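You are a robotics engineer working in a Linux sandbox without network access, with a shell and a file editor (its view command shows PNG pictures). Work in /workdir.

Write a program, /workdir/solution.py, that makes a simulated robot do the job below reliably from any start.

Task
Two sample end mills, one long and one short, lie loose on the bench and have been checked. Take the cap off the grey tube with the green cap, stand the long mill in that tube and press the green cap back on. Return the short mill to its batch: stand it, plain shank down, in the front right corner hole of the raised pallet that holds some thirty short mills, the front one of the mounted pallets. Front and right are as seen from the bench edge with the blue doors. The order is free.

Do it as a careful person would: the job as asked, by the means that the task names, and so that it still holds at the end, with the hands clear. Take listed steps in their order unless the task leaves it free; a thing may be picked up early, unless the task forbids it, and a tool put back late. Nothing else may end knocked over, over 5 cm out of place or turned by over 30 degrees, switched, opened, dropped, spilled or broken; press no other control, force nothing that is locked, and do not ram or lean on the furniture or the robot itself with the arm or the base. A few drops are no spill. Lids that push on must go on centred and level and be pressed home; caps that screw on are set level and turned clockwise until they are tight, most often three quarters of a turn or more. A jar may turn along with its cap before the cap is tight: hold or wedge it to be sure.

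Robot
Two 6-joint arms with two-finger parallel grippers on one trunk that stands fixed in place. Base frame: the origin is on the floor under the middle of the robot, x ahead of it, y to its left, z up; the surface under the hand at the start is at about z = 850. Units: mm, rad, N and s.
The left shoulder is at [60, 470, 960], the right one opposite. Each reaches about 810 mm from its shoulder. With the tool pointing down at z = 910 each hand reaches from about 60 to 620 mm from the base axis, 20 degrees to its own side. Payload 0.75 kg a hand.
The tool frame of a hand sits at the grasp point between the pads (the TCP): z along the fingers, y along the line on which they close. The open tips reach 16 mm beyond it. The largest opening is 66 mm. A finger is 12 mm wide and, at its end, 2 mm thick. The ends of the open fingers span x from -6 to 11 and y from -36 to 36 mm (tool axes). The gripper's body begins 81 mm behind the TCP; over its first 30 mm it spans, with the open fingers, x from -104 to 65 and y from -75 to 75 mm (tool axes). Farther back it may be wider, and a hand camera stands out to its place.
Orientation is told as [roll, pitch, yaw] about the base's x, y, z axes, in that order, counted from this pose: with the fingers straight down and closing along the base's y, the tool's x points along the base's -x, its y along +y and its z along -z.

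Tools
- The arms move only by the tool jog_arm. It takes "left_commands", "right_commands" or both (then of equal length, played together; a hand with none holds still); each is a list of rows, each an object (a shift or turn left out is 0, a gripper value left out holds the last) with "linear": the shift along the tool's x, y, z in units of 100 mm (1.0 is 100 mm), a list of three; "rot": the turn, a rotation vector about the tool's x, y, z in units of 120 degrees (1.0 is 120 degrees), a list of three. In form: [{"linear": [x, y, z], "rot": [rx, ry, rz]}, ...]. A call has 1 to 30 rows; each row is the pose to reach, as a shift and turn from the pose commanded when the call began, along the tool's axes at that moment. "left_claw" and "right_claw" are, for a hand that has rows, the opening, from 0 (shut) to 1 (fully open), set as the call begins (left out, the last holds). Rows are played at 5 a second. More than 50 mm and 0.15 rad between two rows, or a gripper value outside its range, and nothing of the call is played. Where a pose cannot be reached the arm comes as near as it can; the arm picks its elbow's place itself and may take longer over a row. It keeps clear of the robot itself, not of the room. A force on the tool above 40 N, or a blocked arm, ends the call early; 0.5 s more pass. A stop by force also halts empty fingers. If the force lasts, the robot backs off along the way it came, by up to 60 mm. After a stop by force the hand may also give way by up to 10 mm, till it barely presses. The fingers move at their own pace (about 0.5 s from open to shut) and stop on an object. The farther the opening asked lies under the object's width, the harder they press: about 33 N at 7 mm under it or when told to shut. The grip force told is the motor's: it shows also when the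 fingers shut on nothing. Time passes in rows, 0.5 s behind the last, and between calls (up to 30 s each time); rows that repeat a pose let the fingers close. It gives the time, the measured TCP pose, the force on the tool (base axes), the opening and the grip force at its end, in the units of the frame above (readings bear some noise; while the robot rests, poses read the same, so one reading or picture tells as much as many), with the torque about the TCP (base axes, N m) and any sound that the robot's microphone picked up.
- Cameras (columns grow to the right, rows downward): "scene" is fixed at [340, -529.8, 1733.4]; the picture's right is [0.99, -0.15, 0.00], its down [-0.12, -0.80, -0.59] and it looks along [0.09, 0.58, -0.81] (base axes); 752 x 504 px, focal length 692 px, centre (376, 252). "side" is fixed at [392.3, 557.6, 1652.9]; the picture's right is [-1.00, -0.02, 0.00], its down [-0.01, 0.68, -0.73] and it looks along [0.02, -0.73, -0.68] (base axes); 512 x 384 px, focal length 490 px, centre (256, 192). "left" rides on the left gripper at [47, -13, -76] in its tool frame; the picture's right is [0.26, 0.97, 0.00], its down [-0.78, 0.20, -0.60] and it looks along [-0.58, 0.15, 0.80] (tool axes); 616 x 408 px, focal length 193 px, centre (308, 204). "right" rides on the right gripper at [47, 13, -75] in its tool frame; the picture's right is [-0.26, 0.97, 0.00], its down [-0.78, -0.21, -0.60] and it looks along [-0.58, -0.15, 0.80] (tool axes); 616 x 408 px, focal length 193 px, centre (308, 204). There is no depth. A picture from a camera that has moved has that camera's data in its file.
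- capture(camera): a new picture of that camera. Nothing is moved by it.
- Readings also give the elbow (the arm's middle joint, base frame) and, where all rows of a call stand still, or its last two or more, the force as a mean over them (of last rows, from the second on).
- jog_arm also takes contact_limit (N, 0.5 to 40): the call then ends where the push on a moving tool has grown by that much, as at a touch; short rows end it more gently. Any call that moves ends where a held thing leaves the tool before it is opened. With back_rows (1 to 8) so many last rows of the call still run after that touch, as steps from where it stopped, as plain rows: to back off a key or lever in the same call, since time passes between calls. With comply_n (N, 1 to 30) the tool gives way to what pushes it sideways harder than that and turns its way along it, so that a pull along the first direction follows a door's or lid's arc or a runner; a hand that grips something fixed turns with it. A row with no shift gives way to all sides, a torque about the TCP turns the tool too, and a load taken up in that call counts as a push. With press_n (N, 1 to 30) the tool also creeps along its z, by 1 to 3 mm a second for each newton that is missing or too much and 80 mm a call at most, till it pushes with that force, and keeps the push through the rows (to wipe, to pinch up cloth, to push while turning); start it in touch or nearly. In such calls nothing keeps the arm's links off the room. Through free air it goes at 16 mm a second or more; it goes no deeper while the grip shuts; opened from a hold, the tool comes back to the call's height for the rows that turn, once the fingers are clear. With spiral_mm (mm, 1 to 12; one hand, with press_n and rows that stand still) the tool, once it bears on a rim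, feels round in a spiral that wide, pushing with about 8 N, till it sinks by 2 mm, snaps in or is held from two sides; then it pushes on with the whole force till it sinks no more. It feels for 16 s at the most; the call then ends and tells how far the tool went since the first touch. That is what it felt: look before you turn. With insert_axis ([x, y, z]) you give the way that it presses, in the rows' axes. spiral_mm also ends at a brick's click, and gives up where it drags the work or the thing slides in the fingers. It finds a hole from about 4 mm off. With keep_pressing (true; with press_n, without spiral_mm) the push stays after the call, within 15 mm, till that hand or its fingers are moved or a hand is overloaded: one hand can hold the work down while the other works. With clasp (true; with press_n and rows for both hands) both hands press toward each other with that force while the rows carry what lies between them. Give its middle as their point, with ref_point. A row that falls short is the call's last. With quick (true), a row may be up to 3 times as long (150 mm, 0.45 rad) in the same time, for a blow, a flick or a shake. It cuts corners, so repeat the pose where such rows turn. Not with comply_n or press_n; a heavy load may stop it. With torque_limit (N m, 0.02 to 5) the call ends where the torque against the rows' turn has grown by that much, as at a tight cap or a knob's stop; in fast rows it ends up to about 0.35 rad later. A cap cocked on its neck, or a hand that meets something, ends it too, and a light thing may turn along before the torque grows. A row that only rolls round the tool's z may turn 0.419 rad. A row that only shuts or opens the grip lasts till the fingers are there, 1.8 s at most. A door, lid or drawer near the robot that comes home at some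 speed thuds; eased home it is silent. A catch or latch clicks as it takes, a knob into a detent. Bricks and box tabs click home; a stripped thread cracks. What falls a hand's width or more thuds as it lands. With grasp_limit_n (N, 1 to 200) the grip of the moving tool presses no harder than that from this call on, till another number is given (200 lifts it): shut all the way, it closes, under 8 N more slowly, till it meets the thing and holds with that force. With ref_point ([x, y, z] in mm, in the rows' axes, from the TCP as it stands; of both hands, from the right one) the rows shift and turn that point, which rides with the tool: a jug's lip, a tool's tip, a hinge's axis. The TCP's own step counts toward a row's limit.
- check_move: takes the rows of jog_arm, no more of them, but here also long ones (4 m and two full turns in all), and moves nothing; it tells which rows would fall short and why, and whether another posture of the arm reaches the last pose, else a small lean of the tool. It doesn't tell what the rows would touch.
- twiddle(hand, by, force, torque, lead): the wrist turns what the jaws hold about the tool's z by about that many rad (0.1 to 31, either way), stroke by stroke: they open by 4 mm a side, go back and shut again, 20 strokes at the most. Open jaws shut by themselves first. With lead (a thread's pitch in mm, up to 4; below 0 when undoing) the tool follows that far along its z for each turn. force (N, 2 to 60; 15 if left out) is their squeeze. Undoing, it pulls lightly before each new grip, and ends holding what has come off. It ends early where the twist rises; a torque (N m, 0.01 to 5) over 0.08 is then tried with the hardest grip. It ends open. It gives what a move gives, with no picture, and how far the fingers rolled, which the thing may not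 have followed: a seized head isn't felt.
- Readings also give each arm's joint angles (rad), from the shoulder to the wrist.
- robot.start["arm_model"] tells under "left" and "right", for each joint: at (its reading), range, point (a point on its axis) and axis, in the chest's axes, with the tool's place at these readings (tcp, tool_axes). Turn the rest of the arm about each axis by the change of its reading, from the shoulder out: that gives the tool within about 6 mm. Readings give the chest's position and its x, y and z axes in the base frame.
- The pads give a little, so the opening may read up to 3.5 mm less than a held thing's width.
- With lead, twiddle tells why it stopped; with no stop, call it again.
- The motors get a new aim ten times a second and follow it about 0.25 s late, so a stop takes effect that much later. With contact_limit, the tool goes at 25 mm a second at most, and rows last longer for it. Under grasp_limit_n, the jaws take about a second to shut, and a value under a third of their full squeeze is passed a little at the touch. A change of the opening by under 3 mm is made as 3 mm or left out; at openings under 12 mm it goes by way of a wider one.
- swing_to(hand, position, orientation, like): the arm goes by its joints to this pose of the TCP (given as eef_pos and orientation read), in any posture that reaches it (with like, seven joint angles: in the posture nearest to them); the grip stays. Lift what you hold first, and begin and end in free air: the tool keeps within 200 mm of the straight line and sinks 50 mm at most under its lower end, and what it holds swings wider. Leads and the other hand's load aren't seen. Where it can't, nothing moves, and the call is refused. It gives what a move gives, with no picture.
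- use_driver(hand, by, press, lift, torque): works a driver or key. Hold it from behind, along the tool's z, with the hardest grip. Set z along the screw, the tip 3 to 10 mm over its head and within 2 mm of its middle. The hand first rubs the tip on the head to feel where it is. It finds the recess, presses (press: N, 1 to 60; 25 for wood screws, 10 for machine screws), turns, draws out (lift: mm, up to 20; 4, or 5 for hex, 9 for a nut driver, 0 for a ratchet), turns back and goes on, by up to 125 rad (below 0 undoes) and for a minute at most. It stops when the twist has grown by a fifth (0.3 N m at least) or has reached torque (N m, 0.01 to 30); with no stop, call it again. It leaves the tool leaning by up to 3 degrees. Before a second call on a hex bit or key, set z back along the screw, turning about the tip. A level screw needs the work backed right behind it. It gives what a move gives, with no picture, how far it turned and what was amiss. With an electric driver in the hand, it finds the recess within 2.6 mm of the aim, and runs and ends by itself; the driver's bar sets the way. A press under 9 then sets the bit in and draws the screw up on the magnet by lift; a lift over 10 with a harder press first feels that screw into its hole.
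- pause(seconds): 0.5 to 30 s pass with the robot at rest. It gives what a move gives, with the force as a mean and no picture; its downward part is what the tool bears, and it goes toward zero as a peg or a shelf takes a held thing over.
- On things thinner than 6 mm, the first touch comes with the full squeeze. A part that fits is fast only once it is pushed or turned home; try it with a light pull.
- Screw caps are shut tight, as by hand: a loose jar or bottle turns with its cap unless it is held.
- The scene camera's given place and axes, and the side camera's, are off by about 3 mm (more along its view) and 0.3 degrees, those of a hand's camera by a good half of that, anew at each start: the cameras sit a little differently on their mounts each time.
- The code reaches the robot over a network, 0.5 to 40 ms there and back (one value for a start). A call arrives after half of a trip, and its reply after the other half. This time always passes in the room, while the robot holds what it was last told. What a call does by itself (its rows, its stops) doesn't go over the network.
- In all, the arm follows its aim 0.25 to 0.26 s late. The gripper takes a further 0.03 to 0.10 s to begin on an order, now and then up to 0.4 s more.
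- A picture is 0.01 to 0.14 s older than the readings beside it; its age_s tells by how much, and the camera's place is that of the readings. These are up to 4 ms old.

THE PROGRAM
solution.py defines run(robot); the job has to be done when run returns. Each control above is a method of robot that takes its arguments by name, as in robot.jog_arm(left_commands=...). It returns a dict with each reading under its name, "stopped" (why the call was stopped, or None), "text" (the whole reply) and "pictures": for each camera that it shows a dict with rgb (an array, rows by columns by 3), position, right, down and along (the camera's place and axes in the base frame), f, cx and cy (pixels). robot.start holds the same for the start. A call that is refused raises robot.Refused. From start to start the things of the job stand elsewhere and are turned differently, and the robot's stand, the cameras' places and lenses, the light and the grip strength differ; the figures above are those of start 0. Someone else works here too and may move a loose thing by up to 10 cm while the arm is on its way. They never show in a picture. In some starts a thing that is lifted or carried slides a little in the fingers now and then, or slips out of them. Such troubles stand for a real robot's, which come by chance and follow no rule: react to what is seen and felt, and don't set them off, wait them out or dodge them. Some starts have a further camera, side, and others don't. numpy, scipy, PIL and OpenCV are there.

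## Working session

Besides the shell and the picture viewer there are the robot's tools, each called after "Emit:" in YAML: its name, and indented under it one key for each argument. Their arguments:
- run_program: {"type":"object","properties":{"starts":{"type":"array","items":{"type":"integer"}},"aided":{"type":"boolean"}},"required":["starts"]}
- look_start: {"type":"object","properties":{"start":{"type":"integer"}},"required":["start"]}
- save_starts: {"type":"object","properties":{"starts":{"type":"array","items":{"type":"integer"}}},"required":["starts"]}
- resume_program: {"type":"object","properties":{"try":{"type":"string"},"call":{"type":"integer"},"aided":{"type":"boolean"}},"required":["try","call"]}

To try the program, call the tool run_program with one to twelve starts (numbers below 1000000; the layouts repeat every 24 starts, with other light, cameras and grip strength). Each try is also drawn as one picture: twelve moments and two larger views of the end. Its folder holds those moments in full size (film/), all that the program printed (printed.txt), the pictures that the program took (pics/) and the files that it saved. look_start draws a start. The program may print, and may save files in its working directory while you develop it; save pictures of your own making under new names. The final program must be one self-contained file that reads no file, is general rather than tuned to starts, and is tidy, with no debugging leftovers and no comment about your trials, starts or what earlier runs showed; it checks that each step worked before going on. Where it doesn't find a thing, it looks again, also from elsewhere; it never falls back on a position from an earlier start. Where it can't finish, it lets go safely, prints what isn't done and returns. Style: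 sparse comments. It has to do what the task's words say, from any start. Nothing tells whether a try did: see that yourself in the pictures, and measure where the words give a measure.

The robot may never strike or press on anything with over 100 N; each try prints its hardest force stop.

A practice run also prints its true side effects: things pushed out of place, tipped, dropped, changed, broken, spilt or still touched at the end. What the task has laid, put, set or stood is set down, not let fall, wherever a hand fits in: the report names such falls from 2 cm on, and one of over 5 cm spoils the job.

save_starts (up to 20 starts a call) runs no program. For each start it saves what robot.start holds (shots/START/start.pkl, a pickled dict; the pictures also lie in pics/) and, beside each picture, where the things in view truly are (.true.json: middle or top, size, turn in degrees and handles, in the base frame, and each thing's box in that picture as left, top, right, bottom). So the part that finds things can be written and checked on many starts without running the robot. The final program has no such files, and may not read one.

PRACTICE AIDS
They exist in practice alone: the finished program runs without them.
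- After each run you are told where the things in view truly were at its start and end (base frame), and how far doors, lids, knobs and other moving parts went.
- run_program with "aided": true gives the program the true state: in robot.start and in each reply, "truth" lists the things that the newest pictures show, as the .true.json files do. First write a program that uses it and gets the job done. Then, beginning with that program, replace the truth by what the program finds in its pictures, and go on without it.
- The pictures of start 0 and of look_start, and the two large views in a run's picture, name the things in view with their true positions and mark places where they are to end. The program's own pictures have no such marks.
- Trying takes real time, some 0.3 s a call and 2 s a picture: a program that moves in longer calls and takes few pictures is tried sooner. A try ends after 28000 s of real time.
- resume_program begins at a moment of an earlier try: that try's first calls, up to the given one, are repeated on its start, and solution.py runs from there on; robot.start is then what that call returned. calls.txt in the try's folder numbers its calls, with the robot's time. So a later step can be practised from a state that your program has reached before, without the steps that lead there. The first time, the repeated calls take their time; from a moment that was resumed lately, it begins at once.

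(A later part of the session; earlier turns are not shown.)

```bash
cd /workdir && sed -n 1,620p solution.py
```

```text
"""Pack the long end mill into its tube and return the short one to its pallet."""
import collections
import contextlib
import itertools

import cv2
import numpy as np
from scipy.optimize import least_squares
from scipy.spatial.transform import Rotation

# Sizes and heights in mm.
BENCH = 850.0
MILL_R = 5.0
LONG, SHORT = 128.0, 89.0
RIM_R, TUBE_H = 13.1, 134.0
CAP_R, CAP_H, CAP_OVERLAP = 15.9, 14.0, 11.0
PLATE, PLATE_GAP, HOLE_DEPTH = BENCH + 161.0, 23.0, 34.0    # the pallet's top plate; how far down the next one and its floor
PITCH, COLUMNS, ROWS = 20.0, 8, 12

X, Y, Z = np.eye(3)
DOWN = np.diag([-1.0, 1.0, -1.0])
HOLE = PLATE * Z   # the mouth of the short mill's hole, in the pallet's frame


class Trouble(Exception):
    """A step did not work and may be tried again."""


class Refusal(Trouble):
    """The robot would not carry out a call."""


def unit(v):
    v = np.asarray(v, float)
    return v / np.linalg.norm(v, axis=-1, keepdims=True)


def turn(vector):
    return Rotation.from_rotvec(vector).as_matrix()


def turn_of(matrix):
    return Rotation.from_matrix(matrix).as_rotvec()


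def about(i, j, angle):
    c, s = np.cos(angle), np.sin(angle)
    matrix = np.zeros(np.shape(angle) + (3, 3))
    matrix[..., i, i], matrix[..., j, j], matrix[..., j, i], matrix[..., i, j] = c, c, s, -s
    matrix[..., 3 - i - j, 3 - i - j] = 1
    return matrix


def about_y(angle):
    return about(2, 0, angle)


def about_z(angle):
    return about(0, 1, angle)


def heading(a):
    return np.array([np.cos(a), np.sin(a), 0.0])


def bearing(v):
    return np.arctan2(v[1], v[0])


def wrap(a):
    return (a + np.pi) % (2 * np.pi) - np.pi


def at_height(p, z):
    return np.array([p[0], p[1], z], float)


def axes(z, x):
    """Tool axes with the fingers along z and the camera side toward x."""
    z = unit(z)
    x = unit(np.asarray(x, float) - z * np.dot(x, z))
    return np.column_stack([x, np.cross(z, x), z])


def aimed(yaw, dip):
    """Tool axes pointing along yaw and dip below level, the camera underneath."""
    h = heading(yaw)
    return axes(h * np.cos(dip) - Z * np.sin(dip), -h * np.sin(dip) - Z * np.cos(dip))


class View:
    """A picture with the pose of its camera."""

    def __init__(self, rgb, position, rotation, focal, centre):
        self.rgb, self.p, self.R, self.f, self.c = rgb, position, rotation, focal, centre

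    @classmethod
    def of(cls, picture):
        u, _, vt = np.linalg.svd(np.column_stack([picture[k] for k in ("right", "down", "along")]))
        centre = np.array([picture["cx"], picture["cy"]], float) - 0.5
        return cls(np.asarray(picture["rgb"]), np.array(picture["position"], float), u @ vt, picture["f"], centre)

    def placed(self, position, rotation):
        return View(self.rgb, position, rotation, self.f, self.c)

    def nudged(self, by):
        return self.placed(self.p + by[:3], turn(by[3:]) @ self.R)

    def grey(self):
        return self.rgb.astype(np.float32).mean(axis=2)

    def project(self, points):
        q = (np.asarray(points, float) - self.p) @ self.R
        return q[..., :2] / np.maximum(q[..., 2:], 1e-3) * self.f + self.c

    def shows(self, points, margin=1):
        uv = self.project(points)
        return ((uv >= margin) & (uv <= np.array(self.rgb.shape[1::-1]) - 1 - margin)).all(axis=-1)

    def rays(self, pixels):
        xy = (np.asarray(pixels, float) - self.c) / self.f
        return unit(np.concatenate([xy, np.ones_like(xy[..., :1])], axis=-1) @ self.R.T)

    def on_level(self, pixels, z):
        d = self.rays(pixels)
        return self.p + d * (z - self.p[2]) / np.minimum(d[..., 2:], -1e-6)

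    def sample(self, image, points):
        uv = np.clip(self.project(points), -1e4, 1e4).astype(np.float32)
        return cv2.remap(image, uv[..., 0], uv[..., 1], cv2.INTER_LINEAR, borderMode=cv2.BORDER_REPLICATE)

    def scale(self, point):
        """Pixels per mm at a point."""
        return self.f / max((point - self.p) @ self.R[:, 2], 1.0)


def level_grid(x0, x1, y0, y1, z, step):
    x, y = np.meshgrid(np.arange(x0, x1 + step / 2, step), np.arange(y0, y1 + step / 2, step))
    return np.dstack([x, y, np.full(x.shape, z)])


def blur(image, sigma):
    return cv2.GaussianBlur(image, (0, 0), sigma)


def vertex(a, b, c):
    """Offset of the extremum of the parabola through three samples."""
    bend = a - 2 * b + c
    return np.clip(0.5 * (a - c) / np.where(np.abs(bend) < 1e-9, 1e-9, bend), -1, 1)


# ---- The pallet. Its frame has the origin in the front right hole of the top plate.

def plate_drawing(box, step):
    """Expected brightness of the pallet's top: plate 1, openings 0, rails brighter."""
    far_x, far_y = PITCH * (COLUMNS - 0.5), PITCH * (ROWS - 0.5)
    grid, total = level_grid(*box, 0, step), 0
    for dx, dy in itertools.product((-0.33, 0, 0.33), repeat=2):
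        x, y = grid[..., 0] + dx * step, grid[..., 1] + dy * step
        u, v = (x + 10) % PITCH - 10, (y + 10) % PITCH - 10
        opening = (np.hypot(u, v) < 6.9) | (np.abs(u) + np.abs(v) > 15.5)
        plate = (x > -10) & (x < far_x) & (y > -10) & (y < far_y)
        rails = (x > -13) & (x < far_x + 3) & (y > -23) & (y < far_y + 13)
        total = total + np.where(plate, 1.0 - opening, np.where(rails, 1.3, 0.55))
    return (total / 9).astype(np.float32)


def contrast(image, step):
    detail = image - blur(image, 9 / step)
    return detail / np.sqrt(blur(detail * detail, 12 / step) + 0.01)


PLATE_BOX = (-20, 160, -30, 250)
PLATE_DRAWING = contrast(plate_drawing(PLATE_BOX, 2.5), 2.5)
CELL_DRAWING = plate_drawing((9, 31, 9, 31), 0.5)


def without_glints(patch):
    level = np.percentile(patch, 68)
    return np.maximum(np.minimum(patch, 2.2 * level - patch), 0.35 * level).astype(np.float32)


def match_holes(view, grey, reach):
    """Finds holes near where a view in the pallet's frame expects them: (cell, pixel, quality)."""
    step, found = 0.5, []
    n = int(reach / step)
    around = level_grid(-11 - reach, 11 + reach, -11 - reach, 11 + reach, 0, step)
    for cell in itertools.product(range(COLUMNS), range(ROWS)):
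        hole = at_height(np.array(cell) * PITCH, 0)
        if not view.shows(hole + around[::len(around) - 1, ::len(around) - 1]).all():
            continue
        uv = view.project([hole, hole + X, hole + Y])
        scales = np.linalg.svd(uv[1:] - uv[0])[1]
        if scales[1] < 0.25:
            continue
        drawing = blur(CELL_DRAWING, max(0.6, 0.6 / scales.mean() / step))
        fit = cv2.matchTemplate(without_glints(view.sample(grey, hole + around)), drawing, cv2.TM_CCOEFF_NORMED)
        j, i = np.unravel_index(fit.argmax(), fit.shape)
        if fit[j, i] > 0.45 and 0 < i < 2 * n and 0 < j < 2 * n:
            shift = np.array([i + vertex(*fit[j, i - 1:i + 2]) - n, j + vertex(*fit[j - 1:j + 2, i]) - n, 0]) * step
            found.append((cell, view.project(hole + shift), fit[j, i]))
    return found


def lock_on_holes(view, grey, reaches=(5, 3, 2), slack=(12.0, 0.06)):
    """Moves a view in the pallet's frame till the holes fit. Gives it, these holes and their summed quality."""
    by = np.zeros(6)
    for reach in reaches:
        found = match_holes(view.nudged(by), grey, reach)
        if len(found) < 8:
            return None
        holes = np.array([at_height(np.array(f[0]) * PITCH, 0) for f in found])
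        pixels, quality = np.array([f[1] for f in found]), np.array([f[2] for f in found])

        def misfit(b):
            off = (view.nudged(b).project(holes) - pixels) * 2 * quality[:, None] ** 2
            return np.r_[off.ravel(), 0.2 * b[:3] / slack[0], 0.2 * b[3:] / slack[1]]
        by = least_squares(misfit, by, loss="cauchy", f_scale=0.15 * reach, x_scale=[1] * 3 + [0.005] * 3).x
    view = view.nudged(by)
    good = np.linalg.norm(view.project(holes) - pixels, axis=1) < 0.7
    return (view, holes[good], quality[good].sum()) if good.sum() >= 8 else None


def plate_scores(view, log_grey, box):
    """How well the whole plate fits with its origin at each point of a box in the view's frame."""
    grid = level_grid(*(np.array(box) + PLATE_BOX), 0, 2.5)
    seen = view.shows(grid).astype(np.float32)
    image = contrast(view.sample(log_grey, grid), 2.5) * cv2.erode(seen, np.ones((5, 5)))
    return cv2.matchTemplate(image, PLATE_DRAWING, cv2.TM_CCORR) / PLATE_DRAWING.size


def border_drawings(box):
    """The plate's border in a box, and what the box would show if the holes went on."""
    inward = np.array([40 if box[0] < 60 else -40] * 2 + [40 if box[2] < 100 else -40] * 2)
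    return box, blur(plate_drawing(box, 1.0), 0.8), blur(plate_drawing(np.array(box) + inward, 1.0), 0.8)


BORDERS = ([border_drawings((x, x + 40, y, y + 38)) for x in (-18, 20, 60, 100, 118) for y in (-27, 209)] +
           [border_drawings((x, x + 27, y, y + 40)) for x in (-16, 129) for y in range(-10, 230, 40)])


def border_score(view, grey):
    """Tells the plate from its shifts by whole holes."""
    total = 0.0
    for box, border, endless in BORDERS:
        grid = level_grid(*box, 0, 1.0)
        if view.shows(grid).all():
            image = view.sample(grey, grid)
            image = np.log(np.minimum(image, 1.15 * np.percentile(image, 80)) + 15).astype(np.float32)
            fits = [max(cv2.matchTemplate(image, t, cv2.TM_CCOEFF_NORMED)[0, 0], 0) for t in (border, endless)]
            total += float(fits[0] ** 3 - fits[1] ** 3)
    return total


def find_plate(view, box, turns):
    """Searches a box of the base frame for the plate. Gives the view in the pallet's frame, the holes
    that it shows and by how much the border tells that place from the next best."""
    grey = view.grey()
    log_grey = np.log(blur(grey, 0.7) + 12)
    lifted = view.nudged(np.r_[0, 0, -PLATE, 0, 0, 0])
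    guesses = []
    for vector in turns:
        scores = plate_scores(lifted.nudged(np.r_[0, 0, 0, vector]), log_grey, box)
        j, i = np.unravel_index(scores.argmax(), scores.shape)
        guesses.append((scores[j, i], np.r_[-box[0] - 2.5 * i, -box[2] - 2.5 * j, 0, vector]))
    guesses.sort(key=lambda guess: -guess[0])
    locks = [lock for _, guess in guesses[:3] if (lock := lock_on_holes(lifted.nudged(guess), grey))]
    if not locks:
        return None
    locked = max(locks, key=lambda lock: lock[2])[0]
    shifts = [locked.nudged(np.r_[i * PITCH, j * PITCH, 0, 0, 0, 0]) for i in range(-3, 4) for j in range(-4, 5)]
    scores = np.array([border_score(shifted, grey) for shifted in shifts])
    second, best = np.argsort(scores)[-2:]
    lock = lock_on_holes(shifts[best], grey, (2,))
    return lock and (lock[0], lock[1], (scores[best] - scores[second]) * (scores[best] > 0.9))


# ---- The arms' geometry. Joint angles count as for the right arm; the left arm's readings are mirrored.

SHOULDER = {"left": np.array([60.0, 470.0, 960.0]), "right": np.array([60.0, -470.0, 960.0])}
SIGNS = {"left": np.array([-1.0, 1, 1, -1, 1, -1]), "right": np.ones(6)}
UPPER_ARM, FOREARM, HAND = np.array([59.5, 0.0, 300.0]), 300.0, 199.8
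LOW = np.array([-3.05, -1.81, 0.04, -3.05, -1.83, -3.05])
HIGH = np.array([3.05, 1.22, 3.10, 3.05, 2.19, 3.05])
TCP = np.zeros(3)
NOTHING = np.zeros((0, 4))
WIDEST = 66.0


class Model:
    """An arm with its 17 errors: shift and turn of its foot, five joint zeros, shift and turn of its camera."""

    def __init__(self, side, errors):
        self.errors = errors
        self.shoulder, self.foot = SHOULDER[side] + errors[:3], turn(errors[3:6])
        self.zeros = np.r_[0, errors[6:11]]
        self.camera_shift, self.camera_turn = errors[11:14], turn(errors[14:])

    def postures(self, p, R):
        """The elbow-up joint readings that give a pose of the TCP."""
        wrist = (p - R[:, 2] * HAND - self.shoulder) @ self.foot
        upper, kink = np.linalg.norm(UPPER_ARM), np.arctan2(UPPER_ARM[0], UPPER_ARM[2])
        cosine = (wrist @ wrist - upper ** 2 - FOREARM ** 2) / (2 * upper * FOREARM)
        if abs(cosine) > 1:
            return []
        bend = np.arccos(cosine)
        lean = np.arctan2(np.hypot(*wrist[:2]), wrist[2]) - np.arctan2(FOREARM * np.sin(bend), upper + FOREARM * cosine)
        w = (self.foot @ about_z(bearing(wrist)) @ about_y(lean + bend)).T @ R
        return [wrap(np.array([bearing(wrist), lean - kink, bend + kink, np.arctan2(s * w[1, 2], s * w[0, 2]),
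                               s * np.arccos(np.clip(w[2, 2], -1, 1)), np.arctan2(s * w[2, 1], -s * w[2, 0])])
                     - self.zeros) for s in (1, -1)]

    def solve(self, p, R, seed, at=TCP, loose=False):
        """Joint readings near seed that bring the tool's point `at` to p. If loose, the heading counts little."""
        weight = np.array([1, 1, 1, 400, 400, 6 if loose else 400])
        q = seed.copy()
        for _ in range(25):
            chain = Chain(self, q)
            point = chain.point(at)
            miss = np.r_[p - point, turn_of(R @ chain.R.T)] * weight
            rows = np.vstack([chain.jacobian(point) * weight[:, None], 3 * np.eye(6)])
            step = np.linalg.lstsq(rows, np.r_[miss, 3 * (seed - q)], rcond=None)[0]
            q += step / max(1, np.abs(step).max() / 0.3)
            if np.abs(step).max() < 1e-5:
                break
        return q if np.linalg.norm(miss) < 4 else None


class Chain:
    """The places of an arm's links for joint readings of shape (..., 6)."""

    def __init__(self, model, q):
        q = q + model.zeros
        waist = model.foot @ about_z(q[..., 0])
        upper = waist @ about_y(q[..., 1])
        fore = upper @ about_y(q[..., 2])
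        rolled = fore @ about_z(q[..., 3])
        self.R = rolled @ about_y(q[..., 4]) @ about_z(q[..., 5])
        self.shoulder = model.shoulder
        self.elbow = self.shoulder + upper @ UPPER_ARM
        self.wrist = self.elbow + fore[..., 2] * FOREARM
        self.p = self.wrist + self.R[..., 2] * HAND
        self.axes = [waist[..., 2], waist[..., 1], waist[..., 1], fore[..., 2], rolled[..., 1], self.R[..., 2]]

    def point(self, local):
        return self.p + self.R @ local

    def local(self, point):
        return (point - self.p) @ self.R

    def jacobian(self, point):
        pivots = np.array([self.shoulder, self.shoulder, self.elbow, self.wrist, self.wrist, self.wrist])
        return np.hstack([np.cross(self.axes, point - pivots), self.axes]).T

    def spheres(self, carried):
        """The arm as rows of x, y, z, radius: the spheres carried in the tool's frame, forearm, upper arm."""
        centres = [self.p[..., None, :] + carried[:, :3] @ np.swapaxes(self.R, -1, -2)]
        share = np.linspace(0, 1, 7)[:, None]
        for a, b in ((self.wrist, self.elbow), (self.elbow, self.shoulder)):
            centres.append(a[..., None, :] + share * (b - a)[..., None, :])
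        centres = np.concatenate(centres, axis=-2)
        radii = np.r_[carried[:, 3], [38] * 7, [50] * 7]
        return np.concatenate([centres, np.broadcast_to(radii[:, None], centres.shape[:-1] + (1,))], axis=-1)


def workable(q, spare=0.04, least_bend=0.5):
    return q is not None and (q > LOW + spare).all() and (q < HIGH - spare).all() and q[2] > least_bend


def at_ease(q):
    """Near full stretch the joints' friction reads as a large force, and the arm is hard to steer."""
    return q is not None and q[2] > 0.85


# ---- What the arms have to keep clear of.

FURNITURE = np.array([
    (-28, 170, -48, 268, 0, PLATE + 2),       # the raised pallet
    (-8, 150, 45, 230, 0, PLATE + 57),        # its mills
    (50, 150, -8, 230, 0, PLATE + 57),
    (170, 900, -100, 900, 0, BENCH + 300),    # the pallets behind it
    (-62, 900, -400, -98, 0, BENCH + 42),     # the loose pallet
    (-70, 900, -900, -280, 0, BENCH + 200),   # scales
    (-45, 900, 268, 900, 0, BENCH + 140),     # gauge and slide
    (-300, -260, 655, 780, 0, BENCH + 100),   # the other tubes
    (-62, 900, 238, 900, BENCH + 415, 3000),  # the gantry
    (-105, 900, 450, 900, BENCH + 380, 3000),
], float)
# Where the tube may stand as long as it has not been seen.
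ANYWHERE = np.array([(x, y, BENCH + 70, 75) for x in range(-330, -100, 70) for y in range(-130, 400, 70)])


def hand_spheres(width):
    """The gripper as rows of x, y, z, radius in the tool's frame."""
    finger = [(0, 1, 11, 6), (0, 2, 2, 8), (0, 4, -9, 11), (0, 7, -22, 15), (-8, 12, -40, 15), (8, 12, -40, 15),
              (-12, 16, -62, 20), (12, 16, -62, 20)]
    rail = [(x, y, -96, 21) for x in (-8, 18) for y in range(-60, 61, 30)]
    cover = [(x, y, z, 22) for x in (-88, -62) for y in (-11, 11) for z in (-97, -121)]
    rest = [(48, -13, -86, 21), (48, 13, -86, 21), (0, 0, -135, 44), (0, 0, -168, 42)]
    return np.array([(x, s * (width / 2 + y), z, r) for x, y, z, r in finger for s in (1, -1)] + rail + cover + rest)


def rod_spheres(a, b, radius):
    count = int(np.linalg.norm(b - a) / (1.2 * radius)) + 2
    return np.column_stack([np.linspace(a, b, count), np.full(count, radius)])


def gap_between(spheres, others):
    """The least distance of spheres (..., n, 4) from others (..., m, 4)."""
    apart = np.linalg.norm(spheres[..., :, None, :3] - others[..., None, :, :3], axis=-1)
    return (apart - spheres[..., :, None, 3] - others[..., None, :, 3]).min(axis=(-1, -2))


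def gap_to_furniture(spheres):
    centres = spheres[..., None, :3]
    outside = np.maximum(FURNITURE[:, ::2] - centres, centres - FURNITURE[:, 1::2])
    return (np.linalg.norm(np.maximum(outside, 0), axis=-1) - spheres[..., 3:]).min(axis=(-1, -2))


# ---- Moving an arm. Places are in the pallet's frame, with heights as in the base frame.

USUAL_PALLET = np.array([631.0, -107.0, 0.0])
SWEEP = np.array([500, 500, 400, 130, 200, 100])
STIFFNESS = np.array([200, 265, 400, 100, 300, 100]) * 1000.0    # N mm per rad


def tool_axes(orientation):
    return Rotation.from_euler("xyz", orientation).as_matrix() @ DOWN


class Arm:
    """One arm. Its joints sag and stick, so each is commanded ahead of where it is to be."""

    def __init__(self, robot, side):
        self.robot, self.side, self.other = robot, side, None
        self.nominal = Model(side, np.zeros(17))
        self.model = Model(side, np.r_[-USUAL_PALLET, np.zeros(14)])
        self.parked = np.array([0.2 * SIGNS[side][0], -0.35, 1.55, 0, 1.6, 0])
        self.holds, self.load = None, NOTHING    # what it holds, and that as spheres in the tool's frame
        self.tip, self.dip = TCP, 0.0            # a held mill's shank end, and the fingers' dip when it is upright
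        self.random = np.random.default_rng(1)
        self.read(robot.start)
        self.command, self.still, self.heard = None, True, ""
        camera, hand = View.of(robot.start["pictures"][side]), Chain(self.nominal, self.q)
        self.mount = hand.local(camera.p), hand.R.T @ camera.R

    def read(self, reply):
        q = np.array(reply[self.side + "_joint angles"])[[0, 1, 3, 4, 5, 6]] * SIGNS[self.side]
        self.q = self.sharpened(q, np.array(reply[self.side + "_eef_pos"]), tool_axes(reply[self.side + "_orientation"]))
        self.width = reply[self.side + "_grip_width"]

    def sharpened(self, q, p, R):
        """Joint readings corrected by a reading of the pose, which has more digits."""
        hand, weight = Chain(self.nominal, q), np.array([0.006] * 3 + [1] * 3)
        rows = np.vstack([hand.jacobian(hand.p) * weight[:, None], 0.5 * np.eye(6)])
        miss = np.r_[p - hand.p, turn_of(R @ hand.R.T)] * weight
        return q + np.linalg.lstsq(rows, np.r_[miss, np.zeros(6)], rcond=None)[0]

    def call(self, control, **arguments):
        try:
            reply = getattr(self.robot, control)(**arguments)
        except self.robot.Refused as refusal:
            raise Refusal(str(refusal)) from None
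        self.read(reply)
        self.other.read(reply)
        self.still = self.other.still = control == "pause"
        self.heard += "".join(line for line in reply["text"].splitlines() if line.startswith("heard"))
        return reply["stopped"]

    def hand(self, q=None):
        return Chain(self.model, self.q if q is None else q)

    def camera(self, q, model=None):
        model = model or self.model
        hand = Chain(model, q)
        return hand.point(self.mount[0] + model.camera_shift), hand.R @ model.camera_turn @ self.mount[1]

    def look(self):
        if not self.still:
            self.call("pause", seconds=0.5)
        view = View.of(self.robot.capture(camera=self.side)["pictures"][self.side])
        R = view.R @ self.mount[1].T
        self.q = self.sharpened(self.q, view.p - R @ self.mount[0], R)
        return view.placed(*self.camera(self.q))

    def spheres(self, q=None, width=None):
        return self.hand(q).spheres(np.vstack([self.load, hand_spheres(self.width if width is None else width)]))

    def clearance(self, q, things=(), width=None, touching=False):
        """The least distance, for each posture, from the furniture, the given things and the robot itself.
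        If touching, the fingertips and the load may be at the bench."""
        spheres = self.spheres(q, width)
        aloft = spheres[..., len(self.load) + 8 if touching else 0:-7, :]
        return np.min([gap_to_furniture(spheres), gap_between(spheres, np.vstack([self.other.spheres(), *things])),
                       gap_between(spheres[..., :-16, :], spheres[..., -12:, :]) + 20,
                       (aloft[..., 2] - aloft[..., 3]).min(axis=-1) - BENCH], axis=0)

    def route(self, goal, things, margin):
        """Postures to pass on a clear way to the goal, found by growing a tree of them from either end."""
        ends = self.clearance(np.array([self.q, goal]), things)
        need = min(margin, *(ends - 0.25 * np.abs(ends) - 1))

        def clear(a, b):
            return self.clearance(np.linspace(a, b, int(np.linalg.norm((b - a) * SWEEP) / 15) + 2), things).min() >= need

        def nearest(ways, q):
            return min(ways, key=lambda way: np.linalg.norm((way[-1] - q) * SWEEP))
        trees, way = ([[self.q]], [[goal]]), [self.q, goal] if clear(self.q, goal) else None
        for attempt in range(1500):
            if way:
                break
            grown, facing = trees[attempt % 2], trees[1 - attempt % 2]
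            aim = self.q + self.random.random() * (goal - self.q) + self.random.normal(0, 1, 6) * 130 / SWEEP
            branch = nearest(grown, aim)
            q = branch[-1] + (aim - branch[-1]) * min(1, self.random.uniform(20, 150) / np.linalg.norm((aim - branch[-1]) * SWEEP))
            if workable(q, least_bend=0.3) and clear(branch[-1], q):
                grown.append(branch + [q])
                if clear(q, nearest(facing, q)[-1]):
                    way = (grown[-1] + nearest(facing, q)[::-1])[::-1 if attempt % 2 else 1]
        if way is None:
            raise Trouble("no clear way for the %s arm" % self.side)
        short = way[:1]
        while len(way) > 1:
            way = way[next((i for i in range(len(way) - 1, 1, -1) if clear(way[0], way[i])), 1):]
            short.append(way[0])
        return short[1:]

    def swing(self, command):
        """Commands a posture. Where the robot finds no swing there, rows are played instead."""
        hand, like = Chain(self.nominal, command), command * SIGNS[self.side]
        try:
            stopped = self.call("swing_to", hand=self.side, position=hand.p.tolist(), like=np.insert(like, 2, 0).tolist(),
                                orientation=Rotation.from_matrix(hand.R @ DOWN).as_euler("xyz").tolist())
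        except Refusal as refusal:
            return str(refusal) if self.command is None else self.send([command])
        self.command = None if stopped else command
        return stopped

    def rest(self):
        """Commands the arm to stay where it is, without pushing."""
        command = self.ahead(self.q)
        if self.command is not None:
            self.send([command])
            return
        self.swing(command)
        self.command = command

    def ahead(self, q, sense=0):
        """The command that holds the joints at q while they turn in this sense."""
        hand = Chain(self.nominal, q)
        upper, fore, tool = np.diff([hand.shoulder, hand.elbow, hand.wrist, hand.p], axis=0) @ heading(q[0]) / 1000
        lever = upper + 0.73 * fore + 0.06 * tool
        sag = np.array([0, 62 * lever, 25.4 * (fore + 0.25 * tool), 0, 13.5 * tool, 0])
        friction = np.array([2.3, 7.1 + 34.7 * abs(lever), 8.1, 3, 4.3, 3])
        return q + (sense * friction - sag) / 1000

    def travel(self, goal, things, margin=25):
        """Goes through free air to a posture, slowly if it carries something."""
        for via in self.route(goal, things, margin):
            start = self.q
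            if self.holds:
                self.follow(np.linspace(start, via, int(np.linalg.norm((via - start) * SWEEP) / 12) + 2)[1:])
                self.check_arrival(via)
                continue
            for q in np.linspace(start, via, int(np.abs((via - start) * [2, 2, 1.5, 1, 1, 0.6]).max() / 0.8) + 2)[1:]:
                command = np.clip(self.ahead(q, np.sign(np.round(q - self.q, 2))), LOW, HIGH)
                self.check_arrival(q, self.swing(command) if at_ease(q) and at_ease(self.q) else self.send([command]))
        if not self.holds:
            self.rest()

    def check_arrival(self, q, stopped=None):
        if stopped or np.linalg.norm(self.hand().p - self.hand(q).p) > 25:
            self.rest()
            raise Trouble("the %s arm was stopped on its way: %s" % (self.side, stopped or "it fell short"))

    def send(self, commands, width=None, **options):
        """Plays joint commands as rows."""
        if self.command is None:
            self.rest()
        dense = []
        for a, b in zip([self.command, *commands], commands):
            ends = Chain(self.nominal, np.array([a, b]))
            rows = max(np.linalg.norm(ends.p[1] - ends.p[0]) / 40, np.linalg.norm(turn_of(ends.R[0].T @ ends.R[1])) / 0.12)
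            dense += list(np.linspace(a, b, int(rows) + 2)[1:])
        if width is not None:
            options[self.side + "_claw"] = float(np.clip(width / WIDEST, 0, 1))
        for first in range(0, len(dense), 30):
            part = np.array(dense[first:first + 30])
            start, poses = Chain(self.nominal, self.command), Chain(self.nominal, part)
            rows = [{"linear": (start.local(p) / 100).tolist(), "rot": (turn_of(start.R.T @ R) / np.radians(120)).tolist()}
                    for p, R in zip(poses.p, poses.R)]
            stopped = self.call("jog_arm", **{self.side + "_commands": rows}, **options)
            self.command = None if stopped else part[-1]
            if stopped:
                return stopped
        return None

    def path(self, p, R, at=TCP, loose=False, step=20.0, start=None):
        """Postures along the straight way of the tool's point `at` to p, or None."""
        q = self.q if start is None else start
        hand = self.hand(q)
        here, swivel = hand.point(at), turn_of(R @ hand.R.T)
        count = int(max(np.linalg.norm(p - here) / step, np.linalg.norm(swivel) / 0.08)) + 1
        path = []
        for share in np.arange(1, count + 1) / count:
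            q = self.model.solve(here + share * (p - here), turn(share * swivel) @ hand.R, q, at, loose)
            if not workable(q, 0.01, 0.35):
                return None
            path.append(q)

    def follow(self, path):
        """Runs along postures and then takes the strain off the joints."""
        aim, sense, commands = self.q, np.zeros(6), []
        for q in path:
            moves = np.abs(q - aim) > 0.0007
            sense = np.where(moves, np.sign(q - aim), sense)
            commands = commands or [self.ahead(aim, sense)]
            aim = np.where(moves, q, aim)
            commands.append(self.ahead(aim, sense))
```

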